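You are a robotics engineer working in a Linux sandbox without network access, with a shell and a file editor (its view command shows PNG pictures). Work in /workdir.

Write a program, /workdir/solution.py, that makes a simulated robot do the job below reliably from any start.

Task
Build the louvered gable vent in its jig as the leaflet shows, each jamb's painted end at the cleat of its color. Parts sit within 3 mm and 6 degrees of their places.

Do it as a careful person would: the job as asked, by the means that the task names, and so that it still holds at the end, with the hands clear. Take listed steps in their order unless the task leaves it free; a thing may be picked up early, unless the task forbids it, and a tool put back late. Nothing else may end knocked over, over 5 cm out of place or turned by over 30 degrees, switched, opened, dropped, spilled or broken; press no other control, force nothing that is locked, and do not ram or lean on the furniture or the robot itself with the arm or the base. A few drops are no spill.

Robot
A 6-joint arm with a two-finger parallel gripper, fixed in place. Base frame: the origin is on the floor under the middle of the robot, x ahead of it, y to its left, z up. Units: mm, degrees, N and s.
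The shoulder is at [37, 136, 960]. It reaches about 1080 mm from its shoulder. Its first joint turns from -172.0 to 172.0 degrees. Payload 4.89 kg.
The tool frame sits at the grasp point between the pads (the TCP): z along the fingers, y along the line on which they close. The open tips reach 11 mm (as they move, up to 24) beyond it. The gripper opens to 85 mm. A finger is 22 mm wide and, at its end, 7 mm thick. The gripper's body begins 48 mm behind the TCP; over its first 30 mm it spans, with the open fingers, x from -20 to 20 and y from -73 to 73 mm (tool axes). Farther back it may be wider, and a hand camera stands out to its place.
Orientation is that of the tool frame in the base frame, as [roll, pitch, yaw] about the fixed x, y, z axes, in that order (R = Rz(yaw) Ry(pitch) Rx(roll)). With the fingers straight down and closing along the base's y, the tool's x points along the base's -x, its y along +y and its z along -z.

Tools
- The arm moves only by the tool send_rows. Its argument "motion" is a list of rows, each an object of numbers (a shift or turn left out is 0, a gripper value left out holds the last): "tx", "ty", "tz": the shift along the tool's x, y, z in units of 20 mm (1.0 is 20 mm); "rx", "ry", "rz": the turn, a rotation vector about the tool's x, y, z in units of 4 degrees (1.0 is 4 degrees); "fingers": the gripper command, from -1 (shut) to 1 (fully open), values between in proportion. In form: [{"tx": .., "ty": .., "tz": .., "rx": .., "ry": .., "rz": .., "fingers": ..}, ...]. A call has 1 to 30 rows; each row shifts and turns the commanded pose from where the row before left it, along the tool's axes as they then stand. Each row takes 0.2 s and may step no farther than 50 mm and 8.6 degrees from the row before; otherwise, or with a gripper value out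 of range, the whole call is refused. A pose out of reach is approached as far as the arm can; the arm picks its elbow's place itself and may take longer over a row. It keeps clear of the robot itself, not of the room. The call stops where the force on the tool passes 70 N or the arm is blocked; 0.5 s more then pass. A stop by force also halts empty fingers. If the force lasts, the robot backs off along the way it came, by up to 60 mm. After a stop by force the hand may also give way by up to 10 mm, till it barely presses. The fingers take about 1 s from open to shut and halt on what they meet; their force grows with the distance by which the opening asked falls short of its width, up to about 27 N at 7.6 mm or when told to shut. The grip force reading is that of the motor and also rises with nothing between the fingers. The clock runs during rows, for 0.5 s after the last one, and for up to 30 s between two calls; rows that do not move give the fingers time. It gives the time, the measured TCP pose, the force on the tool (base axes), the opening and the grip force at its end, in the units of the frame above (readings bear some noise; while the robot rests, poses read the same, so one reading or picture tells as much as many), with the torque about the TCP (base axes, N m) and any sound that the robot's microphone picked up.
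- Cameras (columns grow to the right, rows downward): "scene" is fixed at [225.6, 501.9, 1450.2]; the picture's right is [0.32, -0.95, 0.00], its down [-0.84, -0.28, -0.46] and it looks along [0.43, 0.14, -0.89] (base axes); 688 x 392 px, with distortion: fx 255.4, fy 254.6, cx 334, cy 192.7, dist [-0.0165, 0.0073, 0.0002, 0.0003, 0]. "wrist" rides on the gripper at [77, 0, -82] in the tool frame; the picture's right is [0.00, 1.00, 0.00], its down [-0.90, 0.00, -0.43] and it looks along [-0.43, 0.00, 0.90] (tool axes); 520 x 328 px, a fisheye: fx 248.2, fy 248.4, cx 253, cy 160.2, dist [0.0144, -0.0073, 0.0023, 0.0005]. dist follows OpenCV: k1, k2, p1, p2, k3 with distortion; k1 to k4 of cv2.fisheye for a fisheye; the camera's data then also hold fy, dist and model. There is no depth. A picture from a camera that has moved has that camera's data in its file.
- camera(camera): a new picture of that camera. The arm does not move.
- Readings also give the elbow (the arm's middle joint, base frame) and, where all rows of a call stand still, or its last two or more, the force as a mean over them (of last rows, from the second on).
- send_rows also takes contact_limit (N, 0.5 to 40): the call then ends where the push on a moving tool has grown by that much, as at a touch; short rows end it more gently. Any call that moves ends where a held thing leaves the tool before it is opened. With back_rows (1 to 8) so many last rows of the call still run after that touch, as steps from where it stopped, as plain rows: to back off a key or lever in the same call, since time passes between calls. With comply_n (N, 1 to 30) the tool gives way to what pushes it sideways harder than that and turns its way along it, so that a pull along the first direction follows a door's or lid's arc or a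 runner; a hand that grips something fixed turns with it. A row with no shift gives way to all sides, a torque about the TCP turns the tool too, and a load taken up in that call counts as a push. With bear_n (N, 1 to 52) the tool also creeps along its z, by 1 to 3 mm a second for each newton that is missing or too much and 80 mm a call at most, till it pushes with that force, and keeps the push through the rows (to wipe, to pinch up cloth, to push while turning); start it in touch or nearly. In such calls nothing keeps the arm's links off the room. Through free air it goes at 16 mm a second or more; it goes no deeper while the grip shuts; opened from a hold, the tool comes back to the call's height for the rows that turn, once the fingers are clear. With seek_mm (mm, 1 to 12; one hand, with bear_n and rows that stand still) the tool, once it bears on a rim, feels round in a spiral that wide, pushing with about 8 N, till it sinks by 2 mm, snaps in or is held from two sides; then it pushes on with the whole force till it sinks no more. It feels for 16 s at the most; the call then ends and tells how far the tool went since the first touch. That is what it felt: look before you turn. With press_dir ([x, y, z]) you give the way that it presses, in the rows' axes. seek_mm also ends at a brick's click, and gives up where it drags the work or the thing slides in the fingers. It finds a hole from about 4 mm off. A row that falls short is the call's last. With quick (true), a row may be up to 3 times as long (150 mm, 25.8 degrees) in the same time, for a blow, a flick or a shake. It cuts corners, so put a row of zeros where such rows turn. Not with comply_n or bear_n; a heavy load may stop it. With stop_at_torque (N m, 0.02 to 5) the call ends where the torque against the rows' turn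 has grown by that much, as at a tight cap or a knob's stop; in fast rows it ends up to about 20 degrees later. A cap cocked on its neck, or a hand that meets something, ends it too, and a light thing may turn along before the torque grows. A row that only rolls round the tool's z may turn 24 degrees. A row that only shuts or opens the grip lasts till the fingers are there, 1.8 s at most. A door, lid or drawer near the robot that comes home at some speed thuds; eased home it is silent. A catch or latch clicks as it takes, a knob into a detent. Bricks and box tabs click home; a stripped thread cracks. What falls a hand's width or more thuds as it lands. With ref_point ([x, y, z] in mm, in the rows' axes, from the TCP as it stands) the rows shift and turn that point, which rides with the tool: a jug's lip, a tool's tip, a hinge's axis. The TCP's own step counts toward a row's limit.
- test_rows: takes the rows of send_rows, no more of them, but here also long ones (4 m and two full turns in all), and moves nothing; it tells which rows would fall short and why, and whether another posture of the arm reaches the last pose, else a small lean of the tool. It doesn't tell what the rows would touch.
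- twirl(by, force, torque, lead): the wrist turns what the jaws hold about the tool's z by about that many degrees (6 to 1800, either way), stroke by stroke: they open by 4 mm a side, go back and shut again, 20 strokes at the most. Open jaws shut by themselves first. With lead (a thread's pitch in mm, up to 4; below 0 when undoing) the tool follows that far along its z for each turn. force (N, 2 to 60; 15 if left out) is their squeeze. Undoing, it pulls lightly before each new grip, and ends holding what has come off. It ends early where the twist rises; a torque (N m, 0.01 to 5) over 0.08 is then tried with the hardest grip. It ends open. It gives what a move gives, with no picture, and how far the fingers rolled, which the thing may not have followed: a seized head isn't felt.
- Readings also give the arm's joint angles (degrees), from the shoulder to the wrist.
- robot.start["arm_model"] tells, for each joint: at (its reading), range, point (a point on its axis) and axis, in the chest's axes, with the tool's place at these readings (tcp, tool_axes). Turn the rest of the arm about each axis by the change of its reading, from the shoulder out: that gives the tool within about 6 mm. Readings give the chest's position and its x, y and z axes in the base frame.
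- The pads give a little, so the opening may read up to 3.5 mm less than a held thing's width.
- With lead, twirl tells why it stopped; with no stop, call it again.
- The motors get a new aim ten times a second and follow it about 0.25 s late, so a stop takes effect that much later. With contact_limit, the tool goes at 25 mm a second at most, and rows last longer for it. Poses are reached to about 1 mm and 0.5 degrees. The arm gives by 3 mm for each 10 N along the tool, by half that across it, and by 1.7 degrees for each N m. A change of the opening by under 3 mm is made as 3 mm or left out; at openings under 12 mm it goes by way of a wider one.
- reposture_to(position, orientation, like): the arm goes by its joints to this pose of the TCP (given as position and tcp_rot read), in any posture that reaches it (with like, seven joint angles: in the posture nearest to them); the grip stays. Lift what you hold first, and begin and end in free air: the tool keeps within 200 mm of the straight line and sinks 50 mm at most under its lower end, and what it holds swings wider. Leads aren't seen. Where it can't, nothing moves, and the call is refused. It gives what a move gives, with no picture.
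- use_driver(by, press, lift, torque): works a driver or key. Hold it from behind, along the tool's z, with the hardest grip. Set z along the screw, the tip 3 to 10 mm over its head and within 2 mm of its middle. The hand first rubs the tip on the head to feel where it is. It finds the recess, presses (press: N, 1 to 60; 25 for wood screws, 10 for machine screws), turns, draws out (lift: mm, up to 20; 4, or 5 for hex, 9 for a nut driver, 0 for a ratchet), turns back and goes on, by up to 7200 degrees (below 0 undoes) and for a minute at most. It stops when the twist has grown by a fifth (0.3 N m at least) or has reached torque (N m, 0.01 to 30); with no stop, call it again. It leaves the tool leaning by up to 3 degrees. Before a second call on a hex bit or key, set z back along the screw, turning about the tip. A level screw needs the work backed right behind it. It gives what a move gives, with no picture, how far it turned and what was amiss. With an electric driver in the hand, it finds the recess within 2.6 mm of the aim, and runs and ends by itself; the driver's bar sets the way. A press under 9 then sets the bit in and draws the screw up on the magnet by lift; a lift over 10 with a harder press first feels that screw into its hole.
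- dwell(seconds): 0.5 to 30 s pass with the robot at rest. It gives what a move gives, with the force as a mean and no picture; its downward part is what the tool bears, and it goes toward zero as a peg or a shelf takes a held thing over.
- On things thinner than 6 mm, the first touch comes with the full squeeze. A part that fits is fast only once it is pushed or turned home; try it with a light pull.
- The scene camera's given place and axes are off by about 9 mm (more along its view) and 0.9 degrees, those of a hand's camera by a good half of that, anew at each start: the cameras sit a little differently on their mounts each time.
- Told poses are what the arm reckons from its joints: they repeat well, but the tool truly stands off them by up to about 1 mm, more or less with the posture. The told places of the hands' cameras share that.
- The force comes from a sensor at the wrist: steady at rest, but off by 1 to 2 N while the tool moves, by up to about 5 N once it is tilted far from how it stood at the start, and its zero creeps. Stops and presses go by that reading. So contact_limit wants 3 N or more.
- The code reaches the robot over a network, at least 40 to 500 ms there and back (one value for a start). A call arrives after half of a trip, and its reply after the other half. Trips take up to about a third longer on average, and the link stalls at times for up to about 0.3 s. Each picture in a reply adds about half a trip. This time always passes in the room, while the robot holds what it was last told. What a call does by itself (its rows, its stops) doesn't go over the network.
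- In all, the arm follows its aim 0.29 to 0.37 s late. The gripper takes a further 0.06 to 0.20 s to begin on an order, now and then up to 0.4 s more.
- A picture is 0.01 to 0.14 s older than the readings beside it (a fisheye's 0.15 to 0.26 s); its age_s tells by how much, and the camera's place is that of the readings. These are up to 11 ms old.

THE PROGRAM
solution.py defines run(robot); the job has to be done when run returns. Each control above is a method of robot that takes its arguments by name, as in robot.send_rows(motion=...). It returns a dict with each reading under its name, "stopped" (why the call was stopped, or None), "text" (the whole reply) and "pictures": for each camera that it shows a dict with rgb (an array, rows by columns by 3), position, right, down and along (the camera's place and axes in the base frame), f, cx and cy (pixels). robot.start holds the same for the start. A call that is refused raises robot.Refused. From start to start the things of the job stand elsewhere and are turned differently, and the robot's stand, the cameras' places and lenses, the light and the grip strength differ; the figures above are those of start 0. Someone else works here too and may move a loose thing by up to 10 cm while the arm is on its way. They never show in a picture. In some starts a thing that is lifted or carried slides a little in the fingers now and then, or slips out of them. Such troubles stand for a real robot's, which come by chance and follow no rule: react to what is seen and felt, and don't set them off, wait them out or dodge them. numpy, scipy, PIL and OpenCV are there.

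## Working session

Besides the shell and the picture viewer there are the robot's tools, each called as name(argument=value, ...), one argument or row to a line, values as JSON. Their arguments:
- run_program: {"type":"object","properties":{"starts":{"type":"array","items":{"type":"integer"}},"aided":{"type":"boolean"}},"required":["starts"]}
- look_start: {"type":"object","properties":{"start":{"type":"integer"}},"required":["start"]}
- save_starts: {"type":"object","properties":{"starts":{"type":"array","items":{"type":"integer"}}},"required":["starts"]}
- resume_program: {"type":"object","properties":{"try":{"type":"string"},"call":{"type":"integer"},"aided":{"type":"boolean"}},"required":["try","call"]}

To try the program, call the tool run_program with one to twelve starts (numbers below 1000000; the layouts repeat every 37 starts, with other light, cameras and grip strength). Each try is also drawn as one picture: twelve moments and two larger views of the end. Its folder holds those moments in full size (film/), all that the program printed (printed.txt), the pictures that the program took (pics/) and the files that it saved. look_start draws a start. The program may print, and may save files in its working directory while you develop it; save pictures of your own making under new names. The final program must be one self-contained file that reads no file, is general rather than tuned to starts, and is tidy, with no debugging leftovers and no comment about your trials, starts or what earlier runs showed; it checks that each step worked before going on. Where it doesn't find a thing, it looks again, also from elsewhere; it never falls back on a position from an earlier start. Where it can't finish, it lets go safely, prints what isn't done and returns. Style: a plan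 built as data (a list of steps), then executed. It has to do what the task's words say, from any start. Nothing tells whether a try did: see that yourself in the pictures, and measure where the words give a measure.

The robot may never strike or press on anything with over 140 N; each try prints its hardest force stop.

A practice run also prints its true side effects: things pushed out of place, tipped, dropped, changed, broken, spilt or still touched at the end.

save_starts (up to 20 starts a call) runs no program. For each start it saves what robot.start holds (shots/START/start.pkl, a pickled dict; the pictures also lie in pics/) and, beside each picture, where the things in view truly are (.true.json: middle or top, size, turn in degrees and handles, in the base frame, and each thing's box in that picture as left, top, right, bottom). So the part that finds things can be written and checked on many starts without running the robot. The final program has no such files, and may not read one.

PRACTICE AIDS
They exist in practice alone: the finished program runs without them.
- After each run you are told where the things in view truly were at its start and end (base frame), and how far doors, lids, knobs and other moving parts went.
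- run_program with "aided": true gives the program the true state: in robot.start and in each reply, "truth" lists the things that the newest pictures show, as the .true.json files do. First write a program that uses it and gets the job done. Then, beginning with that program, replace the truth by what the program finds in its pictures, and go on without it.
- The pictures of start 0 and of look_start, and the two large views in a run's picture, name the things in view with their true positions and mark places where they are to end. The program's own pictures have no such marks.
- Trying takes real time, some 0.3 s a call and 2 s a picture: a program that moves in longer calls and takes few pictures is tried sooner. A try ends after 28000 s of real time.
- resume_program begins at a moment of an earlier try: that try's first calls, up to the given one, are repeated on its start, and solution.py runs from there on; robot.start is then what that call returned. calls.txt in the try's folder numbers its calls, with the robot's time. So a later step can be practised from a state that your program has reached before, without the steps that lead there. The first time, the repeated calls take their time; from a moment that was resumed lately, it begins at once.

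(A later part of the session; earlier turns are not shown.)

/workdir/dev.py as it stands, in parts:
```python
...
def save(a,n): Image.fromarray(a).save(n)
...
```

run_program(
  starts=[196,197,198,199,200,201,202,203,204,205,206,207],
)

```text
start 196: the program ran to its end; ended at 686 s after 304 calls; force stops 0; side effects: none; picture: runs/039_start196/film.png
truly, at the start (base frame, mm): red tipped jamb middle [490.0, 664.0, 773.0], turned -60.0 degrees; blue tipped jamb middle [590.0, 347.0, 773.0], turned -65.0 degrees; louver slat middle [680.0, 185.0, 772.0], turned -58.0 degrees; louver slat middle [719.0, 209.0, 772.0], turned -58.0 degrees; louver slat middle [758.0, 233.0, 772.0], turned -58.0 degrees; louver slat middle [797.0, 257.0, 772.0], turned -58.0 degrees; thick frame rail middle [836.0, 281.0, 771.0], turned -58.0 degrees; thick frame rail middle [876.0, 305.0, 771.0], turned -58.0 degrees; face frame middle [356.0, 799.0, 747.0], turned -55.0 degrees
truly, at the end (base frame, mm): red tipped jamb middle [483.0, 593.0, 785.0], turned -51.0 degrees; blue tipped jamb middle [610.0, 435.0, 785.0], turned -51.0 degrees; louver slat middle [504.0, 480.0, 781.0], turned -51.0 degrees; louver slat middle [532.0, 502.0, 781.0], turned -51.0 degrees; louver slat middle [560.0, 526.0, 781.0], turned -51.0 degrees; louver slat middle [588.0, 548.0, 781.0], turned -51.0 degrees; thick frame rail middle [475.0, 457.0, 783.0], turned -51.0 degrees; thick frame rail middle [618.0, 572.0, 783.0], turned -51.0 degrees; face frame middle [547.0, 514.0, 815.0], turned 129.0 degrees; slat stand middle [778.0, 245.0, 751.0], turned -58.0 degrees
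The vent is built.

start 197: the program ran to its end; ended at 646 s after 295 calls; force stops 0; side effects: none; picture: runs/039_start197/film.png
truly, at the start (base frame, mm): red tipped jamb middle [291.0, 700.0, 773.0], turned -45.0 degrees; blue tipped jamb middle [520.0, 477.0, 773.0], turned -44.0 degrees; louver slat middle [559.0, 259.0, 772.0], turned -46.0 degrees; louver slat middle [592.0, 291.0, 772.0], turned -46.0 degrees; louver slat middle [625.0, 323.0, 772.0], turned -46.0 degrees; louver slat middle [658.0, 355.0, 772.0], turned -46.0 degrees; thick frame rail middle [735.0, 518.0, 765.0], turned -34.0 degrees; thick frame rail middle [724.0, 419.0, 771.0], turned -46.0 degrees; face frame middle [185.0, 830.0, 747.0], turned -47.0 degrees; red test cap middle [810.0, 55.0, 752.0], turned -133.0 degrees; red supply tail middle [891.0, 63.0, 748.0], turned -133.0 degrees; bonnet nut middle [892.0, -6.0, 748.0], turned -43.0 degrees; slat stand middle [642.0, 339.0, 751.0], turned -46.0 degrees
truly, at the end (base frame, mm): red tipped jamb middle [342.0, 662.0, 785.0], turned -43.0 degrees; blue tipped jamb middle [492.0, 525.0, 785.0], turned -43.0 degrees; louver slat middle [379.0, 554.0, 781.0], turned -43.0 degrees; louver slat middle [404.0, 581.0, 781.0], turned -43.0 degrees; louver slat middle [428.0, 607.0, 781.0], turned -43.0 degrees; louver slat middle [453.0, 633.0, 781.0], turned -43.0 degrees; thick frame rail middle [479.0, 662.0, 783.0], turned -43.0 degrees; thick frame rail middle [355.0, 527.0, 783.0], turned -43.0 degrees; face frame middle [418.0, 594.0, 815.0], turned 137.0 degrees; slat stand middle [642.0, 339.0, 751.0], turned -46.0 degrees
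The vent is built.

start 198: the program ran to its end; ended at 761 s after 377 calls; force stops 0; side effects: none; picture: runs/039_start198/film.png
truly, at the start (base frame, mm): red tipped jamb middle [326.0, 668.0, 773.0], turned -42.0 degrees; blue tipped jamb middle [519.0, 382.0, 773.0], turned 151.0 degrees; louver slat middle [574.0, 212.0, 772.0], turned -48.0 degrees; louver slat middle [609.0, 243.0, 772.0], turned -48.0 degrees; louver slat middle [643.0, 274.0, 772.0], turned -48.0 degrees; louver slat middle [677.0, 304.0, 772.0], turned -48.0 degrees; thick frame rail middle [711.0, 335.0, 771.0], turned -48.0 degrees; thick frame rail middle [745.0, 366.0, 771.0], turned -48.0 degrees; face frame middle [193.0, 761.0, 747.0], turned 58.0 degrees; slat stand middle [660.0, 289.0, 751.0], turned -48.0 degrees
truly, at the end (base frame, mm): red tipped jamb middle [355.0, 593.0, 785.0], turned -40.0 degrees; blue tipped jamb middle [510.0, 463.0, 785.0], turned -40.0 degrees; louver slat middle [397.0, 486.0, 781.0], turned -40.0 degrees; louver slat middle [420.0, 514.0, 781.0], turned -40.0 degrees; louver slat middle [444.0, 541.0, 781.0], turned -40.0 degrees; louver slat middle [467.0, 569.0, 781.0], turned -40.0 degrees; thick frame rail middle [373.0, 458.0, 783.0], turned -40.0 degrees; thick frame rail middle [492.0, 597.0, 783.0], turned -40.0 degrees; face frame middle [433.0, 529.0, 815.0], turned -40.0 degrees; slat stand middle [660.0, 289.0, 751.0], turned -48.0 degrees
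first slat: the arm stopped in row 6: the held thing left the tool; the commanded pose is now the measured one
second slat: the arm stopped in row 6: the held thing left the tool; the commanded pose is now the measured one
The vent is built.

start 199: the program ran to its end; ended at 587 s after 282 calls; force stops 0; side effects: none; picture: runs/039_start199/film.png
truly, at the start (base frame, mm): red tipped jamb middle [386.0, 606.0, 773.0], turned -45.0 degrees; blue tipped jamb middle [665.0, 546.0, 773.0], turned -128.0 degrees; louver slat middle [623.0, 153.0, 772.0], turned -49.0 degrees; louver slat middle [657.0, 183.0, 772.0], turned -49.0 degrees; louver slat middle [692.0, 214.0, 772.0], turned -49.0 degrees; louver slat middle [726.0, 244.0, 772.0], turned -49.0 degrees; thick frame rail middle [761.0, 274.0, 771.0], turned -49.0 degrees; thick frame rail middle [795.0, 305.0, 771.0], turned -49.0 degrees; face frame middle [260.0, 741.0, 747.0], turned -54.0 degrees
truly, at the end (base frame, mm): red tipped jamb middle [410.0, 561.0, 785.0], turned -46.0 degrees; blue tipped jamb middle [550.0, 415.0, 785.0], turned -46.0 degrees; louver slat middle [441.0, 451.0, 781.0], turned -46.0 degrees; louver slat middle [466.0, 476.0, 781.0], turned -46.0 degrees; louver slat middle [493.0, 500.0, 781.0], turned -46.0 degrees; louver slat middle [519.0, 525.0, 781.0], turned -46.0 degrees; thick frame rail middle [414.0, 425.0, 783.0], turned -46.0 degrees; thick frame rail middle [547.0, 553.0, 783.0], turned -46.0 degrees; face frame middle [480.0, 488.0, 815.0], turned 134.0 degrees; slat stand middle [709.0, 229.0, 751.0], turned -49.0 degrees
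The vent is built.

start 200: the program ran to its end; ended at 690 s after 286 calls; force stops 0; side effects: none; picture: runs/039_start200/film.png
truly, at the start (base frame, mm): red tipped jamb middle [508.0, 599.0, 773.0], turned -58.0 degrees; blue tipped jamb middle [787.0, 554.0, 773.0], turned -142.0 degrees; louver slat middle [812.0, 119.0, 772.0], turned -26.0 degrees; louver slat middle [832.0, 160.0, 772.0], turned -26.0 degrees; louver slat middle [852.0, 202.0, 772.0], turned -26.0 degrees; louver slat middle [873.0, 243.0, 772.0], turned -26.0 degrees; thick frame rail middle [893.0, 285.0, 771.0], turned -26.0 degrees; thick frame rail middle [913.0, 326.0, 771.0], turned -26.0 degrees; face frame middle [424.0, 763.0, 747.0], turned -46.0 degrees
truly, at the end (base frame, mm): red tipped jamb middle [579.0, 578.0, 785.0], turned -50.0 degrees; blue tipped jamb middle [710.0, 423.0, 785.0], turned -50.0 degrees; louver slat middle [603.0, 465.0, 781.0], turned -50.0 degrees; louver slat middle [631.0, 488.0, 781.0], turned -50.0 degrees; louver slat middle [657.0, 512.0, 781.0], turned -50.0 degrees; louver slat middle [685.0, 535.0, 781.0], turned -50.0 degrees; thick frame rail middle [574.0, 441.0, 783.0], turned -50.0 degrees; thick frame rail middle [714.0, 560.0, 783.0], turned -50.0 degrees; face frame middle [645.0, 501.0, 815.0], turned -50.0 degrees; slat stand middle [862.0, 222.0, 751.0], turned -26.0 degrees
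The vent is built.

start 201: the program ran to its end; ended at 623 s after 302 calls; force stops 0; side effects: none; picture: runs/039_start201/film.png
truly, at the start (base frame, mm): red tipped jamb middle [332.0, 777.0, 773.0], turned -39.0 degrees; blue tipped jamb middle [545.0, 494.0, 773.0], turned -45.0 degrees; louver slat middle [623.0, 372.0, 772.0], turned -42.0 degrees; louver slat middle [653.0, 406.0, 772.0], turned -42.0 degrees; louver slat middle [684.0, 440.0, 772.0], turned -42.0 degrees; louver slat middle [714.0, 475.0, 772.0], turned -42.0 degrees; thick frame rail middle [745.0, 509.0, 771.0], turned -42.0 degrees; thick frame rail middle [775.0, 544.0, 771.0], turned -42.0 degrees; face frame middle [168.0, 866.0, 747.0], turned -120.0 degrees; slat stand middle [699.0, 458.0, 751.0], turned -42.0 degrees
truly, at the end (base frame, mm): red tipped jamb middle [362.0, 734.0, 785.0], turned -40.0 degrees; blue tipped jamb middle [517.0, 603.0, 785.0], turned -40.0 degrees; louver slat middle [404.0, 627.0, 781.0], turned -40.0 degrees; louver slat middle [428.0, 655.0, 781.0], turned -40.0 degrees; louver slat middle [451.0, 682.0, 781.0], turned -40.0 degrees; louver slat middle [474.0, 709.0, 781.0], turned -40.0 degrees; thick frame rail middle [380.0, 599.0, 783.0], turned -40.0 degrees; thick frame rail middle [500.0, 739.0, 783.0], turned -40.0 degrees; face frame middle [440.0, 668.0, 815.0], turned 140.0 degrees; slat stand middle [699.0, 458.0, 751.0], turned -42.0 degrees
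The vent is built.

start 202: the program ran to its end; ended at 601 s after 294 calls; force stops 0; side effects: none; picture: runs/039_start202/film.png
truly, at the start (base frame, mm): red tipped jamb middle [483.0, 537.0, 773.0], turned -47.0 degrees; blue tipped jamb middle [732.0, 305.0, 773.0], turned -43.0 degrees; louver slat middle [672.0, 68.0, 772.0], turned -65.0 degrees; louver slat middle [713.0, 88.0, 772.0], turned -65.0 degrees; louver slat middle [755.0, 107.0, 772.0], turned -65.0 degrees; louver slat middle [797.0, 127.0, 772.0], turned -65.0 degrees; thick frame rail middle [839.0, 146.0, 771.0], turned -65.0 degrees; thick frame rail middle [880.0, 165.0, 771.0], turned -65.0 degrees; face frame middle [356.0, 654.0, 747.0], turned -146.0 degrees; slat stand middle [776.0, 117.0, 751.0], turned -65.0 degrees
truly, at the end (base frame, mm): red tipped jamb middle [501.0, 464.0, 785.0], turned -50.0 degrees; blue tipped jamb middle [630.0, 309.0, 785.0], turned -50.0 degrees; louver slat middle [523.0, 352.0, 781.0], turned -50.0 degrees; louver slat middle [551.0, 375.0, 781.0], turned -50.0 degrees; louver slat middle [579.0, 397.0, 781.0], turned -50.0 degrees; louver slat middle [607.0, 421.0, 781.0], turned -50.0 degrees; thick frame rail middle [636.0, 446.0, 783.0], turned -50.0 degrees; face frame middle [565.0, 386.0, 815.0], turned 130.0 degrees; slat stand middle [776.0, 117.0, 751.0], turned -65.0 degrees
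The vent is built.

start 203: the program ran to its end; ended at 814 s after 320 calls; force stops 0; side effects: none; picture: runs/039_start203/film.png
truly, at the start (base frame, mm): red tipped jamb middle [521.0, 653.0, 773.0], turned 134.0 degrees; blue tipped jamb middle [720.0, 654.0, 773.0], turned -113.0 degrees; louver slat middle [726.0, 190.0, 772.0], turned -33.0 degrees; louver slat middle [751.0, 229.0, 772.0], turned -33.0 degrees; louver slat middle [776.0, 268.0, 772.0], turned -33.0 degrees; louver slat middle [801.0, 306.0, 772.0], turned -33.0 degrees; thick frame rail middle [826.0, 345.0, 771.0], turned -33.0 degrees; thick frame rail middle [851.0, 383.0, 771.0], turned -33.0 degrees; face frame middle [409.0, 790.0, 747.0], turned 132.0 degrees
truly, at the end (base frame, mm): red tipped jamb middle [516.0, 594.0, 785.0], turned -46.0 degrees; blue tipped jamb middle [658.0, 449.0, 785.0], turned -46.0 degrees; louver slat middle [548.0, 483.0, 781.0], turned -46.0 degrees; louver slat middle [573.0, 508.0, 781.0], turned -46.0 degrees; louver slat middle [599.0, 534.0, 781.0], turned -46.0 degrees; louver slat middle [625.0, 559.0, 781.0], turned -46.0 degrees; thick frame rail middle [522.0, 457.0, 783.0], turned -46.0 degrees; thick frame rail middle [653.0, 586.0, 783.0], turned -46.0 degrees; face frame middle [587.0, 521.0, 815.0], turned -46.0 degrees; slat stand middle [789.0, 286.0, 751.0], turned -33.0 degrees
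blue tipped jamb: the blue jamb slid too far in the fingers
The vent is built.

start 204: the program ran to its end; ended at 623 s after 292 calls; force stops 0; side effects: none; picture: runs/039_start204/film.png
truly, at the start (base frame, mm): red tipped jamb middle [334.0, 464.0, 773.0], turned 47.0 degrees; blue tipped jamb middle [566.0, 386.0, 773.0], turned -51.0 degrees; louver slat middle [683.0, 205.0, 772.0], turned -29.0 degrees; louver slat middle [706.0, 246.0, 772.0], turned -29.0 degrees; louver slat middle [728.0, 286.0, 772.0], turned -29.0 degrees; louver slat middle [750.0, 326.0, 772.0], turned -29.0 degrees; thick frame rail middle [772.0, 366.0, 771.0], turned -29.0 degrees; thick frame rail middle [794.0, 407.0, 771.0], turned -29.0 degrees; face frame middle [310.0, 750.0, 747.0], turned -38.0 degrees
truly, at the end (base frame, mm): red tipped jamb middle [413.0, 602.0, 785.0], turned -44.0 degrees; blue tipped jamb middle [560.0, 462.0, 785.0], turned -44.0 degrees; louver slat middle [449.0, 493.0, 781.0], turned -44.0 degrees; louver slat middle [474.0, 518.0, 781.0], turned -44.0 degrees; louver slat middle [498.0, 545.0, 781.0], turned -44.0 degrees; louver slat middle [524.0, 571.0, 781.0], turned -44.0 degrees; thick frame rail middle [423.0, 466.0, 783.0], turned -44.0 degrees; thick frame rail middle [551.0, 599.0, 783.0], turned -44.0 degrees; face frame middle [486.0, 532.0, 815.0], turned -44.0 degrees; slat stand middle [739.0, 306.0, 751.0], turned -29.0 degrees
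The vent is built.

start 205: the program ran to its end; ended at 685 s after 326 calls; force stops 0; side effects: none; picture: runs/039_start205/film.png
truly, at the start (base frame, mm): red tipped jamb middle [378.0, 784.0, 773.0], turned -35.0 degrees; blue tipped jamb middle [527.0, 496.0, 773.0], turned 138.0 degrees; louver slat middle [624.0, 353.0, 772.0], turned -62.0 degrees; louver slat middle [665.0, 374.0, 772.0], turned -62.0 degrees; louver slat middle [705.0, 396.0, 772.0], turned -62.0 degrees; louver slat middle [746.0, 417.0, 772.0], turned -62.0 degrees; thick frame rail middle [605.0, 778.0, 765.0], turned -32.0 degrees; thick frame rail middle [838.0, 593.0, 765.0], turned 150.0 degrees; face frame middle [203.0, 869.0, 747.0], turned -42.0 degrees
truly, at the end (base frame, mm): red tipped jamb middle [382.0, 716.0, 785.0], turned -40.0 degrees; blue tipped jamb middle [538.0, 586.0, 785.0], turned -40.0 degrees; louver slat middle [425.0, 610.0, 781.0], turned -40.0 degrees; louver slat middle [448.0, 637.0, 781.0], turned -40.0 degrees; louver slat middle [471.0, 665.0, 781.0], turned -40.0 degrees; louver slat middle [494.0, 693.0, 781.0], turned -40.0 degrees; thick frame rail middle [402.0, 580.0, 783.0], turned -40.0 degrees; thick frame rail middle [519.0, 722.0, 783.0], turned 140.0 degrees; face frame middle [461.0, 651.0, 815.0], turned 141.0 degrees; slat stand middle [726.0, 406.0, 751.0], turned -62.0 degrees
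second slat: the arm stopped in row 6: the held thing left the tool; the commanded pose is now the measured one
The vent is built.

start 206: the program ran to its end; ended at 866 s after 379 calls; force stops 0; side effects: none; picture: runs/039_start206/film.png
truly, at the start (base frame, mm): red tipped jamb middle [332.0, 658.0, 773.0], turned -41.0 degrees; blue tipped jamb middle [600.0, 494.0, 773.0], turned -43.0 degrees; louver slat middle [669.0, 301.0, 772.0], turned -47.0 degrees; louver slat middle [703.0, 332.0, 772.0], turned -47.0 degrees; louver slat middle [736.0, 363.0, 772.0], turned -47.0 degrees; louver slat middle [770.0, 394.0, 772.0], turned -47.0 degrees; thick frame rail middle [804.0, 425.0, 771.0], turned -47.0 degrees; thick frame rail middle [849.0, 573.0, 765.0], turned -50.0 degrees; face frame middle [265.0, 834.0, 747.0], turned -37.0 degrees; slat stand middle [753.0, 379.0, 751.0], turned -47.0 degrees
truly, at the end (base frame, mm): red tipped jamb middle [415.0, 665.0, 785.0], turned -40.0 degrees; blue tipped jamb middle [570.0, 534.0, 785.0], turned -40.0 degrees; louver slat middle [456.0, 559.0, 781.0], turned -40.0 degrees; louver slat middle [480.0, 586.0, 781.0], turned -40.0 degrees; louver slat middle [503.0, 614.0, 781.0], turned -40.0 degrees; louver slat middle [527.0, 641.0, 781.0], turned -40.0 degrees; thick frame rail middle [433.0, 530.0, 783.0], turned -40.0 degrees; thick frame rail middle [553.0, 670.0, 783.0], turned -40.0 degrees; face frame middle [493.0, 600.0, 815.0], turned -40.0 degrees; slat stand middle [753.0, 379.0, 751.0], turned -47.0 degrees
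red tipped jamb: the arm stopped in row 14: the held thing left the tool; the commanded pose is now the measured one
blue tipped jamb: the arm stopped in row 11: the held thing left the tool; the commanded pose is now the measured one
The vent is built.

start 207: the program ran to its end; ended at 636 s after 283 calls; force stops 0; side effects: none; picture: runs/039_start207/film.png
truly, at the start (base frame, mm): red tipped jamb middle [215.0, 675.0, 773.0], turned -33.0 degrees; blue tipped jamb middle [597.0, 671.0, 773.0], turned -128.0 degrees; louver slat middle [478.0, 351.0, 772.0], turned -43.0 degrees; louver slat middle [509.0, 384.0, 772.0], turned -43.0 degrees; louver slat middle [540.0, 418.0, 772.0], turned -43.0 degrees; louver slat middle [571.0, 452.0, 772.0], turned -43.0 degrees; thick frame rail middle [602.0, 486.0, 771.0], turned -43.0 degrees; thick frame rail middle [633.0, 520.0, 771.0], turned -43.0 degrees; face frame middle [121.0, 829.0, 747.0], turned -38.0 degrees
truly, at the end (base frame, mm): red tipped jamb middle [302.0, 685.0, 785.0], turned -38.0 degrees; blue tipped jamb middle [461.0, 559.0, 785.0], turned -38.0 degrees; louver slat middle [348.0, 579.0, 781.0], turned -38.0 degrees; louver slat middle [370.0, 608.0, 781.0], turned -38.0 degrees; louver slat middle [392.0, 636.0, 781.0], turned -38.0 degrees; louver slat middle [414.0, 664.0, 781.0], turned -38.0 degrees; thick frame rail middle [324.0, 550.0, 783.0], turned -38.0 degrees; thick frame rail middle [439.0, 694.0, 783.0], turned -39.0 degrees; face frame middle [382.0, 621.0, 815.0], turned 142.0 degrees; slat stand middle [555.0, 435.0, 751.0], turned -43.0 degrees
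The vent is built.
```

```bash
cd /workdir && md5sum solution.py && cmp solution.py runs/039_start207/solution.py && echo same && ls runs | tail -14 && cat > meas2.py <<'EOF'
D2={196:"483,593,785,-51;610,435,785,-51;504,480,781,-51;532,502,781,-51;560,526,781,-51;588,548,781,-51;475,457,783,-51;618,572,783,-51;547,514,815,129",
197:"342,662,785,-43;492,525,785,-43;379,554,781,-43;404,581,781,-43;428,607,781,-43;453,633,781,-43;479,662,783,-43;355,527,783,-43;418,594,815,137",
198:"355,593,785,-40;510,463,785,-40;397,486,781,-40;420,514,781,-40;444,541,781,-40;467,569,781,-40;373,458,783,-40;492,597,783,-40;433,529,815,-40",
199:"410,561,785,-46;550,415,785,-46;441,451,781,-46;466,476,781,-46;493,500,781,-46;519,525,781,-46;414,425,783,-46;547,553,783,-46;480,488,815,134",
200:"579,578,785,-50;710,423,785,-50;603,465,781,-50;631,488,781,-50;657,512,781,-50;685,535,781,-50;574,441,783,-50;714,560,783,-50;645,501,815,-50",
201:"362,734,785,-40;517,603,785,-40;404,627,781,-40;428,655,781,-40;451,682,781,-40;474,709,781,-40;380,599,783,-40;500,739,783,-40;440,668,815,140",
202:"501,464,785,-50;630,309,785,-50;523,352,781,-50;551,375,781,-50;579,397,781,-50;607,421,781,-50;636,446,783,-50;565,386,815,130",
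203:"516,594,785,-46;658,449,785,-46;548,483,781,-46;573,508,781,-46;599,534,781,-46;625,559,781,-46;522,457,783,-46;653,586,783,-46;587,521,815,-46",
204:"413,602,785,-44;560,462,785,-44;449,493,781,-44;474,518,781,-44;498,545,781,-44;524,571,781,-44;423,466,783,-44;551,599,783,-44;486,532,815,-44",
205:"382,716,785,-40;538,586,785,-40;425,610,781,-40;448,637,781,-40;471,665,781,-40;494,693,781,-40;402,580,783,-40;519,722,783,140;461,651,815,141",
206:"415,665,785,-40;570,534,785,-40;456,559,781,-40;480,586,781,-40;503,614,781,-40;527,641,781,-40;433,530,783,-40;553,670,783,-40;493,600,815,-40",
207:"302,685,785,-38;461,559,785,-38;348,579,781,-38;370,608,781,-38;392,636,781,-38;414,664,781,-38;324,550,783,-38;439,694,783,-39;382,621,815,142"}
EOF
python meas.py | tail -12; ls runs/039_start202/pics | grep png | tail -9 | tr '\n' ' '
python -c "
from PIL import Image
import os
r='runs/039_start202/pics/'
al=sorted(f for f in os.listdir(r) if f.endswith('wrist.png'))
W=Image.new('RGB',(780*2,492*2))
fl=sorted(os.listdir('runs/039_start202/film'))
for i,f in enumerate([r+al[-6],r+al[-2],r+al[-1],'runs/039_start202/film/'+fl[-1]]):
    W.paste(Image.open(f).convert('RGB').resize((780,492),Image.LANCZOS),(780*(i%2),492*(i//2)))
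W.save('v.png')"
```

```text
1453f865d495d4d2b282588817d589f7  solution.py
same
038_start194
038_start195
039_start196
039_start197
039_start198
039_start199
039_start200
039_start201
039_start202
039_start203
039_start204
039_start205
039_start206
039_start207
196 9 places; worst mm 0.9 worst deg 0.2
197 9 places; worst mm 1.6 worst deg 0.6
198 9 places; worst mm 1.5 worst deg 0.0
199 9 places; worst mm 1.5 worst deg 0.2
200 9 places; worst mm 1.3 worst deg 0.2
201 9 places; worst mm 1.1 worst deg 0.2
202 8 places; worst mm 1.1 worst deg 0.2
203 9 places; worst mm 1.5 worst deg 0.4
204 9 places; worst mm 1.1 worst deg 0.4
205 9 places; worst mm 1.0 worst deg 0.8
206 9 places; worst mm 1.8 worst deg 0.2
207 9 places; worst mm 1.1 worst deg 0.6
273_wrist.png 275_wrist.png 279_wrist.png 301_wrist.png 303_wrist.png 307_wrist.png 309_wrist.png 314_wrist.png 330_wrist.png 
```

View /workdir/v.png

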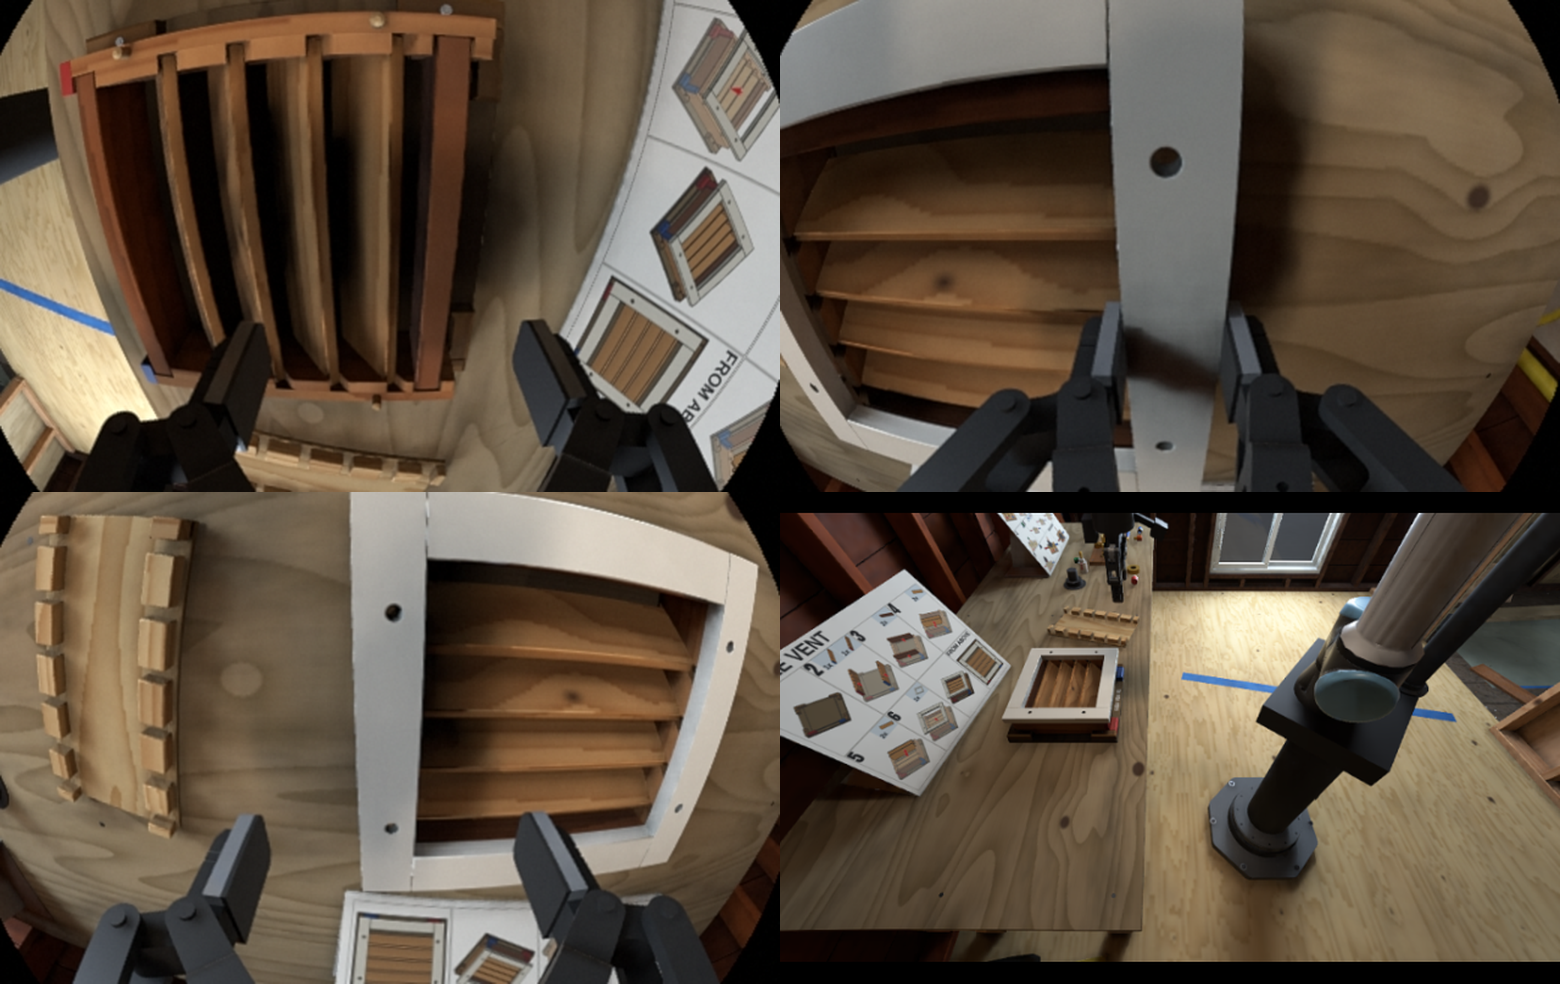

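run_program(
  starts=[208,209,210,211,212,213,214,215,216,217,218,219],
)

```text
start 208: the program ran to its end; ended at 693 s after 294 calls; force stops 0; side effects: none; picture: runs/040_start208/film.png
truly, at the start (base frame, mm): red tipped jamb middle [741.0, -300.0, 773.0], turned -131.0 degrees; blue tipped jamb middle [638.0, -532.0, 773.0], turned -63.0 degrees; louver slat middle [292.0, -494.0, 772.0], turned -147.0 degrees; louver slat middle [317.0, -533.0, 772.0], turned -147.0 degrees; louver slat middle [342.0, -571.0, 772.0], turned -147.0 degrees; louver slat middle [367.0, -610.0, 772.0], turned -147.0 degrees; thick frame rail middle [516.0, -763.0, 765.0], turned 61.0 degrees; thick frame rail middle [418.0, -687.0, 771.0], turned -147.0 degrees; face frame middle [811.0, -135.0, 747.0], turned -134.0 degrees
truly, at the end (base frame, mm): red tipped jamb middle [656.0, -288.0, 785.0], turned -134.0 degrees; blue tipped jamb middle [515.0, -434.0, 785.0], turned -134.0 degrees; louver slat middle [547.0, -323.0, 781.0], turned -134.0 degrees; louver slat middle [573.0, -348.0, 781.0], turned -134.0 degrees; louver slat middle [598.0, -373.0, 781.0], turned -134.0 degrees; louver slat middle [624.0, -398.0, 781.0], turned -134.0 degrees; thick frame rail middle [652.0, -426.0, 783.0], turned 46.0 degrees; thick frame rail middle [520.0, -298.0, 783.0], turned -134.0 degrees; face frame middle [585.0, -362.0, 815.0], turned 46.0 degrees; slat stand middle [355.0, -590.0, 751.0], turned -147.0 degrees
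The vent is built.

start 209: the program ran to its end; ended at 850 s after 378 calls; force stops 0; side effects: none; picture: runs/040_start209/film.png
truly, at the start (base frame, mm): red tipped jamb middle [396.0, 690.0, 773.0], turned -37.0 degrees; blue tipped jamb middle [557.0, 372.0, 773.0], turned -64.0 degrees; louver slat middle [625.0, 188.0, 772.0], turned -40.0 degrees; louver slat middle [654.0, 224.0, 772.0], turned -40.0 degrees; louver slat middle [683.0, 259.0, 772.0], turned -40.0 degrees; louver slat middle [713.0, 295.0, 772.0], turned -40.0 degrees; thick frame rail middle [796.0, 433.0, 765.0], turned 147.0 degrees; thick frame rail middle [771.0, 365.0, 771.0], turned -40.0 degrees; face frame middle [229.0, 781.0, 747.0], turned -41.0 degrees; red test cap middle [856.0, -5.0, 752.0], turned -133.0 degrees; slat stand middle [698.0, 277.0, 751.0], turned -40.0 degrees
truly, at the end (base frame, mm): red tipped jamb middle [393.0, 606.0, 785.0], turned -43.0 degrees; blue tipped jamb middle [541.0, 467.0, 785.0], turned -43.0 degrees; louver slat middle [430.0, 496.0, 781.0], turned -43.0 degrees; louver slat middle [455.0, 523.0, 781.0], turned -43.0 degrees; louver slat middle [479.0, 549.0, 781.0], turned -43.0 degrees; louver slat middle [504.0, 575.0, 781.0], turned -43.0 degrees; thick frame rail middle [530.0, 604.0, 783.0], turned 137.0 degrees; thick frame rail middle [405.0, 469.0, 783.0], turned -43.0 degrees; face frame middle [467.0, 537.0, 815.0], turned 137.0 degrees; slat stand middle [698.0, 276.0, 751.0], turned -39.0 degrees
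blue tipped jamb: the arm stopped in row 12: the held thing left the tool; the commanded pose is now the measured one
face frame: the arm stopped in row 7: the held thing left the tool; the commanded pose is now the measured one
The vent is built.

start 210: the program ran to its end; ended at 669 s after 299 calls; force stops 0; side effects: none; picture: runs/040_start210/film.png
truly, at the start (base frame, mm): red tipped jamb middle [489.0, 622.0, 773.0], turned -58.0 degrees; blue tipped jamb middle [877.0, 465.0, 773.0], turned 49.0 degrees; louver slat middle [679.0, 242.0, 772.0], turned -49.0 degrees; louver slat middle [714.0, 272.0, 772.0], turned -49.0 degrees; louver slat middle [749.0, 302.0, 772.0], turned -49.0 degrees; louver slat middle [784.0, 332.0, 772.0], turned -49.0 degrees; thick frame rail middle [819.0, 362.0, 771.0], turned -49.0 degrees; thick frame rail middle [854.0, 392.0, 771.0], turned -49.0 degrees; face frame middle [372.0, 766.0, 747.0], turned -51.0 degrees
truly, at the end (base frame, mm): red tipped jamb middle [555.0, 595.0, 785.0], turned -51.0 degrees; blue tipped jamb middle [684.0, 438.0, 785.0], turned -51.0 degrees; louver slat middle [578.0, 482.0, 781.0], turned -51.0 degrees; louver slat middle [605.0, 505.0, 781.0], turned -51.0 degrees; louver slat middle [633.0, 528.0, 781.0], turned -51.0 degrees; louver slat middle [661.0, 550.0, 781.0], turned -51.0 degrees; thick frame rail middle [549.0, 458.0, 783.0], turned -50.0 degrees; thick frame rail middle [691.0, 576.0, 783.0], turned -50.0 degrees; face frame middle [620.0, 517.0, 815.0], turned 129.0 degrees; slat stand middle [766.0, 317.0, 751.0], turned -49.0 degrees
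The vent is built.

start 211: the program ran to its end; ended at 583 s after 284 calls; force stops 0; side effects: none; picture: runs/040_start211/film.png
truly, at the start (base frame, mm): red tipped jamb middle [376.0, 647.0, 773.0], turned -39.0 degrees; blue tipped jamb middle [686.0, 525.0, 773.0], turned 132.0 degrees; louver slat middle [716.0, 317.0, 772.0], turned -51.0 degrees; louver slat middle [751.0, 346.0, 772.0], turned -51.0 degrees; louver slat middle [787.0, 375.0, 772.0], turned -51.0 degrees; louver slat middle [823.0, 404.0, 772.0], turned -51.0 degrees; thick frame rail middle [858.0, 433.0, 771.0], turned -51.0 degrees; thick frame rail middle [894.0, 462.0, 771.0], turned -51.0 degrees; face frame middle [300.0, 827.0, 747.0], turned 56.0 degrees
truly, at the end (base frame, mm): red tipped jamb middle [426.0, 623.0, 785.0], turned -41.0 degrees; blue tipped jamb middle [578.0, 489.0, 785.0], turned -41.0 degrees; louver slat middle [466.0, 516.0, 781.0], turned -41.0 degrees; louver slat middle [489.0, 543.0, 781.0], turned -41.0 degrees; louver slat middle [513.0, 570.0, 781.0], turned -41.0 degrees; louver slat middle [537.0, 597.0, 781.0], turned -41.0 degrees; thick frame rail middle [441.0, 488.0, 783.0], turned -42.0 degrees; thick frame rail middle [563.0, 625.0, 783.0], turned -42.0 degrees; face frame middle [503.0, 557.0, 815.0], turned -41.0 degrees; slat stand middle [808.0, 392.0, 751.0], turned -51.0 degrees
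The vent is built.

start 212: the program ran to its end; ended at 674 s after 298 calls; force stops 0; side effects: none; picture: runs/040_start212/film.png
truly, at the start (base frame, mm): red tipped jamb middle [356.0, 788.0, 773.0], turned -38.0 degrees; blue tipped jamb middle [612.0, 570.0, 773.0], turned -48.0 degrees; louver slat middle [594.0, 334.0, 772.0], turned -47.0 degrees; louver slat middle [628.0, 366.0, 772.0], turned -47.0 degrees; louver slat middle [662.0, 397.0, 772.0], turned -47.0 degrees; louver slat middle [695.0, 428.0, 772.0], turned -47.0 degrees; thick frame rail middle [729.0, 460.0, 771.0], turned -47.0 degrees; thick frame rail middle [763.0, 491.0, 771.0], turned -47.0 degrees; face frame middle [167.0, 824.0, 747.0], turned -33.0 degrees
truly, at the end (base frame, mm): red tipped jamb middle [371.0, 699.0, 785.0], turned -39.0 degrees; blue tipped jamb middle [529.0, 572.0, 785.0], turned -39.0 degrees; louver slat middle [416.0, 594.0, 781.0], turned -39.0 degrees; louver slat middle [438.0, 622.0, 781.0], turned -39.0 degrees; louver slat middle [461.0, 649.0, 781.0], turned -39.0 degrees; louver slat middle [483.0, 678.0, 781.0], turned -39.0 degrees; thick frame rail middle [393.0, 564.0, 783.0], turned -39.0 degrees; thick frame rail middle [508.0, 708.0, 783.0], turned -39.0 degrees; face frame middle [451.0, 635.0, 815.0], turned 141.0 degrees; slat stand middle [678.0, 413.0, 751.0], turned -47.0 degrees
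The vent is built.

start 213: the program ran to its end; ended at 584 s after 289 calls; force stops 0; side effects: none; picture: runs/040_start213/film.png
truly, at the start (base frame, mm): red tipped jamb middle [452.0, 718.0, 773.0], turned -42.0 degrees; blue tipped jamb middle [641.0, 488.0, 773.0], turned -47.0 degrees; louver slat middle [654.0, 254.0, 772.0], turned -52.0 degrees; louver slat middle [690.0, 282.0, 772.0], turned -52.0 degrees; louver slat middle [726.0, 311.0, 772.0], turned -52.0 degrees; louver slat middle [762.0, 340.0, 772.0], turned -52.0 degrees; thick frame rail middle [798.0, 368.0, 771.0], turned -52.0 degrees; thick frame rail middle [834.0, 397.0, 771.0], turned -52.0 degrees; face frame middle [329.0, 867.0, 747.0], turned 35.0 degrees; red test cap middle [887.0, 25.0, 752.0], turned -136.0 degrees; slat stand middle [744.0, 325.0, 751.0], turned -52.0 degrees
truly, at the end (base frame, mm): red tipped jamb middle [452.0, 656.0, 785.0], turned -46.0 degrees; blue tipped jamb middle [593.0, 511.0, 785.0], turned -46.0 degrees; louver slat middle [484.0, 545.0, 781.0], turned -46.0 degrees; louver slat middle [509.0, 571.0, 781.0], turned -46.0 degrees; louver slat middle [535.0, 595.0, 781.0], turned -46.0 degrees; louver slat middle [561.0, 620.0, 781.0], turned -46.0 degrees; thick frame rail middle [457.0, 519.0, 783.0], turned -46.0 degrees; thick frame rail middle [589.0, 648.0, 783.0], turned -46.0 degrees; face frame middle [523.0, 583.0, 815.0], turned -46.0 degrees; slat stand middle [744.0, 325.0, 751.0], turned -52.0 degrees
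The vent is built.

start 214: the program ran to its end; ended at 566 s after 281 calls; force stops 0; side effects: none; picture: runs/040_start214/film.png
truly, at the start (base frame, mm): red tipped jamb middle [412.0, 670.0, 773.0], turned -31.0 degrees; blue tipped jamb middle [648.0, 424.0, 773.0], turned -43.0 degrees; louver slat middle [688.0, 205.0, 772.0], turned -30.0 degrees; louver slat middle [711.0, 245.0, 772.0], turned -30.0 degrees; louver slat middle [734.0, 285.0, 772.0], turned -30.0 degrees; louver slat middle [756.0, 325.0, 772.0], turned -30.0 degrees; thick frame rail middle [779.0, 365.0, 771.0], turned -30.0 degrees; thick frame rail middle [827.0, 482.0, 765.0], turned -34.0 degrees; face frame middle [251.0, 770.0, 747.0], turned 51.0 degrees
truly, at the end (base frame, mm): red tipped jamb middle [433.0, 586.0, 785.0], turned -40.0 degrees; blue tipped jamb middle [588.0, 455.0, 785.0], turned -40.0 degrees; louver slat middle [476.0, 479.0, 781.0], turned -40.0 degrees; louver slat middle [499.0, 506.0, 781.0], turned -40.0 degrees; louver slat middle [522.0, 534.0, 781.0], turned -40.0 degrees; louver slat middle [545.0, 561.0, 781.0], turned -40.0 degrees; thick frame rail middle [451.0, 451.0, 783.0], turned -40.0 degrees; thick frame rail middle [570.0, 591.0, 783.0], turned -40.0 degrees; face frame middle [510.0, 521.0, 815.0], turned -41.0 degrees; slat stand middle [745.0, 305.0, 751.0], turned -30.0 degrees
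The vent is built.

start 215: the program ran to its end; ended at 678 s after 320 calls; force stops 0; side effects: none; picture: runs/040_start215/film.png
truly, at the start (base frame, mm): red tipped jamb middle [364.0, 716.0, 773.0], turned -36.0 degrees; blue tipped jamb middle [653.0, 514.0, 773.0], turned -37.0 degrees; louver slat middle [651.0, 287.0, 772.0], turned -51.0 degrees; louver slat middle [687.0, 316.0, 772.0], turned -51.0 degrees; louver slat middle [722.0, 345.0, 772.0], turned -51.0 degrees; louver slat middle [758.0, 374.0, 772.0], turned -51.0 degrees; thick frame rail middle [794.0, 403.0, 771.0], turned -51.0 degrees; thick frame rail middle [830.0, 432.0, 771.0], turned -51.0 degrees; face frame middle [293.0, 888.0, 747.0], turned 44.0 degrees; red test cap middle [818.0, 15.0, 752.0], turned -139.0 degrees
truly, at the end (base frame, mm): red tipped jamb middle [415.0, 667.0, 785.0], turned -49.0 degrees; blue tipped jamb middle [549.0, 515.0, 785.0], turned -49.0 degrees; louver slat middle [441.0, 555.0, 781.0], turned -49.0 degrees; louver slat middle [468.0, 579.0, 781.0], turned -49.0 degrees; louver slat middle [495.0, 602.0, 781.0], turned -49.0 degrees; louver slat middle [523.0, 626.0, 781.0], turned -49.0 degrees; thick frame rail middle [413.0, 531.0, 783.0], turned -49.0 degrees; thick frame rail middle [552.0, 652.0, 783.0], turned -49.0 degrees; face frame middle [483.0, 591.0, 815.0], turned -48.0 degrees; slat stand middle [740.0, 359.0, 751.0], turned -51.0 degrees
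face frame: the fingers did not close on the frame
The vent is built.

start 216: the program ran to its end; ended at 602 s after 284 calls; force stops 0; side effects: none; picture: runs/040_start216/film.png
truly, at the start (base frame, mm): red tipped jamb middle [451.0, 698.0, 773.0], turned -41.0 degrees; blue tipped jamb middle [670.0, 475.0, 773.0], turned -48.0 degrees; louver slat middle [783.0, 267.0, 772.0], turned -26.0 degrees; louver slat middle [803.0, 308.0, 772.0], turned -26.0 degrees; louver slat middle [823.0, 349.0, 772.0], turned -26.0 degrees; louver slat middle [844.0, 390.0, 772.0], turned -26.0 degrees; thick frame rail middle [864.0, 431.0, 771.0], turned -26.0 degrees; thick frame rail middle [884.0, 473.0, 771.0], turned -26.0 degrees; face frame middle [314.0, 820.0, 747.0], turned -39.0 degrees
truly, at the end (base frame, mm): red tipped jamb middle [477.0, 659.0, 785.0], turned -42.0 degrees; blue tipped jamb middle [627.0, 522.0, 785.0], turned -42.0 degrees; louver slat middle [516.0, 550.0, 781.0], turned -43.0 degrees; louver slat middle [540.0, 577.0, 781.0], turned -43.0 degrees; louver slat middle [564.0, 604.0, 781.0], turned -43.0 degrees; louver slat middle [588.0, 631.0, 781.0], turned -43.0 degrees; thick frame rail middle [490.0, 523.0, 783.0], turned -42.0 degrees; thick frame rail middle [615.0, 659.0, 783.0], turned -42.0 degrees; face frame middle [553.0, 591.0, 815.0], turned -43.0 degrees; slat stand middle [833.0, 370.0, 751.0], turned -26.0 degrees
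The vent is built.

start 217: the program ran to its end; ended at 594 s after 306 calls; force stops 0; side effects: none; picture: runs/040_start217/film.png
truly, at the start (base frame, mm): red tipped jamb middle [340.0, 747.0, 773.0], turned -47.0 degrees; blue tipped jamb middle [634.0, 582.0, 773.0], turned -50.0 degrees; louver slat middle [659.0, 363.0, 772.0], turned -58.0 degrees; louver slat middle [698.0, 387.0, 772.0], turned -58.0 degrees; louver slat middle [738.0, 411.0, 772.0], turned -58.0 degrees; louver slat middle [777.0, 435.0, 772.0], turned -58.0 degrees; thick frame rail middle [816.0, 459.0, 771.0], turned -58.0 degrees; thick frame rail middle [855.0, 483.0, 771.0], turned -58.0 degrees; face frame middle [295.0, 953.0, 747.0], turned -36.0 degrees
truly, at the end (base frame, mm): red tipped jamb middle [396.0, 707.0, 785.0], turned -41.0 degrees; blue tipped jamb middle [550.0, 575.0, 785.0], turned -41.0 degrees; louver slat middle [437.0, 600.0, 781.0], turned -41.0 degrees; louver slat middle [461.0, 627.0, 781.0], turned -41.0 degrees; louver slat middle [484.0, 654.0, 781.0], turned -41.0 degrees; louver slat middle [508.0, 681.0, 781.0], turned -41.0 degrees; thick frame rail middle [533.0, 711.0, 783.0], turned -41.0 degrees; face frame middle [474.0, 640.0, 815.0], turned -41.0 degrees; slat stand middle [758.0, 424.0, 751.0], turned -59.0 degrees
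The vent is built.

start 218: the program ran to its end; ended at 790 s after 360 calls; force stops 0; side effects: none; picture: runs/040_start218/film.png
truly, at the start (base frame, mm): red tipped jamb middle [497.0, 719.0, 773.0], turned -44.0 degrees; blue tipped jamb middle [769.0, 575.0, 773.0], turned -30.0 degrees; louver slat middle [812.0, 336.0, 772.0], turned -43.0 degrees; louver slat middle [844.0, 369.0, 772.0], turned -43.0 degrees; louver slat middle [875.0, 403.0, 772.0], turned -43.0 degrees; louver slat middle [907.0, 436.0, 772.0], turned -43.0 degrees; thick frame rail middle [637.0, 387.0, 765.0], turned 148.0 degrees; thick frame rail middle [970.0, 503.0, 771.0], turned -43.0 degrees; face frame middle [340.0, 798.0, 747.0], turned 57.0 degrees
truly, at the end (base frame, mm): red tipped jamb middle [523.0, 675.0, 785.0], turned -40.0 degrees; blue tipped jamb middle [678.0, 544.0, 785.0], turned -40.0 degrees; louver slat middle [565.0, 568.0, 781.0], turned -40.0 degrees; louver slat middle [588.0, 595.0, 781.0], turned -40.0 degrees; louver slat middle [612.0, 622.0, 781.0], turned -40.0 degrees; louver slat middle [636.0, 650.0, 781.0], turned -40.0 degrees; thick frame rail middle [541.0, 539.0, 783.0], turned 140.0 degrees; thick frame rail middle [661.0, 679.0, 783.0], turned -40.0 degrees; face frame middle [601.0, 609.0, 815.0], turned -40.0 degrees; slat stand middle [891.0, 417.0, 751.0], turned -44.0 degrees
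fourth slat: the slat was not gripped at the right place
fourth slat: the slat was not gripped at the right place
The vent is built.

start 219: the program ran to its end; ended at 676 s after 300 calls; force stops 0; side effects: none; picture: runs/040_start219/film.png
truly, at the start (base frame, mm): red tipped jamb middle [672.0, -229.0, 773.0], turned -130.0 degrees; blue tipped jamb middle [488.0, -504.0, 773.0], turned -144.0 degrees; louver slat middle [245.0, -458.0, 772.0], turned -142.0 degrees; louver slat middle [273.0, -494.0, 772.0], turned -142.0 degrees; louver slat middle [301.0, -531.0, 772.0], turned -142.0 degrees; louver slat middle [329.0, -567.0, 772.0], turned -142.0 degrees; thick frame rail middle [486.0, -776.0, 765.0], turned 46.0 degrees; thick frame rail middle [386.0, -640.0, 771.0], turned -142.0 degrees; face frame middle [817.0, -117.0, 747.0], turned -140.0 degrees
truly, at the end (base frame, mm): red tipped jamb middle [631.0, -274.0, 785.0], turned -139.0 degrees; blue tipped jamb middle [478.0, -407.0, 785.0], turned -139.0 degrees; louver slat middle [519.0, -300.0, 781.0], turned -139.0 degrees; louver slat middle [543.0, -326.0, 781.0], turned -139.0 degrees; louver slat middle [566.0, -354.0, 781.0], turned -139.0 degrees; louver slat middle [590.0, -381.0, 781.0], turned -139.0 degrees; thick frame rail middle [615.0, -410.0, 783.0], turned 41.0 degrees; thick frame rail middle [495.0, -272.0, 783.0], turned -139.0 degrees; face frame middle [554.0, -341.0, 815.0], turned 41.0 degrees; slat stand middle [315.0, -549.0, 751.0], turned -142.0 degrees
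The vent is built.
```

run_program(
  starts=[220],
)

```text
start 220: the program ran to its end; ended at 603 s after 286 calls; force stops 0; side effects: none; picture: runs/041_start220/film.png
truly, at the start (base frame, mm): red tipped jamb middle [563.0, 688.0, 773.0], turned 126.0 degrees; blue tipped jamb middle [768.0, 427.0, 773.0], turned -39.0 degrees; louver slat middle [744.0, 220.0, 772.0], turned -53.0 degrees; louver slat middle [781.0, 247.0, 772.0], turned -53.0 degrees; louver slat middle [818.0, 275.0, 772.0], turned -53.0 degrees; louver slat middle [854.0, 303.0, 772.0], turned -53.0 degrees; thick frame rail middle [891.0, 330.0, 771.0], turned -53.0 degrees; thick frame rail middle [1012.0, 482.0, 765.0], turned 87.0 degrees; face frame middle [379.0, 761.0, 747.0], turned -45.0 degrees
truly, at the end (base frame, mm): red tipped jamb middle [567.0, 622.0, 785.0], turned -47.0 degrees; blue tipped jamb middle [705.0, 473.0, 785.0], turned -47.0 degrees; louver slat middle [595.0, 511.0, 781.0], turned -47.0 degrees; louver slat middle [621.0, 536.0, 781.0], turned -47.0 degrees; louver slat middle [648.0, 559.0, 781.0], turned -47.0 degrees; louver slat middle [674.0, 584.0, 781.0], turned -47.0 degrees; thick frame rail middle [703.0, 611.0, 783.0], turned 133.0 degrees; face frame middle [636.0, 547.0, 815.0], turned -47.0 degrees; slat stand middle [836.0, 289.0, 751.0], turned -53.0 degrees
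The vent is built.
```

```bash
cd /workdir && cat >> meas2.py <<'EOF'
D2.update({208:"656,-288,785,-134;515,-434,785,-134;547,-323,781,-134;573,-348,781,-134;598,-373,781,-134;624,-398,781,-134;652,-426,783,46;520,-298,783,-134;585,-362,815,46",
209:"393,606,785,-43;541,467,785,-43;430,496,781,-43;455,523,781,-43;479,549,781,-43;504,575,781,-43;530,604,783,137;405,469,783,-43;467,537,815,137",
210:"555,595,785,-51;684,438,785,-51;578,482,781,-51;605,505,781,-51;633,528,781,-51;661,550,781,-51;549,458,783,-50;691,576,783,-50;620,517,815,129",
211:"426,623,785,-41;578,489,785,-41;466,516,781,-41;489,543,781,-41;513,570,781,-41;537,597,781,-41;441,488,783,-42;563,625,783,-42;503,557,815,-41",
212:"371,699,785,-39;529,572,785,-39;416,594,781,-39;438,622,781,-39;461,649,781,-39;483,678,781,-39;393,564,783,-39;508,708,783,-39;451,635,815,141",
213:"452,656,785,-46;593,511,785,-46;484,545,781,-46;509,571,781,-46;535,595,781,-46;561,620,781,-46;457,519,783,-46;589,648,783,-46;523,583,815,-46",
214:"433,586,785,-40;588,455,785,-40;476,479,781,-40;499,506,781,-40;522,534,781,-40;545,561,781,-40;451,451,783,-40;570,591,783,-40;510,521,815,-41",
215:"415,667,785,-49;549,515,785,-49;441,555,781,-49;468,579,781,-49;495,602,781,-49;523,626,781,-49;413,531,783,-49;552,652,783,-49;483,591,815,-48",
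216:"477,659,785,-42;627,522,785,-42;516,550,781,-43;540,577,781,-43;564,604,781,-43;588,631,781,-43;490,523,783,-42;615,659,783,-42;553,591,815,-43",
217:"396,707,785,-41;550,575,785,-41;437,600,781,-41;461,627,781,-41;484,654,781,-41;508,681,781,-41;533,711,783,-41;474,640,815,-41",
218:"523,675,785,-40;678,544,785,-40;565,568,781,-40;588,595,781,-40;612,622,781,-40;636,650,781,-40;541,539,783,140;661,679,783,-40;601,609,815,-40",
219:"631,-274,785,-139;478,-407,785,-139;519,-300,781,-139;543,-326,781,-139;566,-354,781,-139;590,-381,781,-139;615,-410,783,41;495,-272,783,-139;554,-341,815,41"})
EOF
python meas.py | tail -12
python -c "
from PIL import Image
import os
r='runs/040_start217/pics/'
al=sorted(f for f in os.listdir(r) if f.endswith('wrist.png'))
fs=[r+al[-6]]
for s in range(209,220):
    r='runs/040_start%d/pics/'%s
    fs.append(r+sorted(f for f in os.listdir(r) if f.endswith('wrist.png'))[-1])
W=Image.new('RGB',(520*3,328*4))
for i,f in enumerate(fs): W.paste(Image.open(f).convert('RGB'),(520*(i%3),328*(i//3)))
W.save('v.png')"
```

```text
208 9 places; worst mm 1.1 worst deg 0.0
209 9 places; worst mm 1.1 worst deg 0.2
210 9 places; worst mm 1.2 worst deg 0.6
211 9 places; worst mm 1.4 worst deg 0.6
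212 9 places; worst mm 1.1 worst deg 0.2
213 9 places; worst mm 1.2 worst deg 0.2
214 9 places; worst mm 0.8 worst deg 0.8
215 9 places; worst mm 1.0 worst deg 0.6
216 9 places; worst mm 1.1 worst deg 0.6
217 8 places; worst mm 1.4 worst deg 0.4
218 9 places; worst mm 1.4 worst deg 0.2
219 9 places; worst mm 1.3 worst deg 0.0
```

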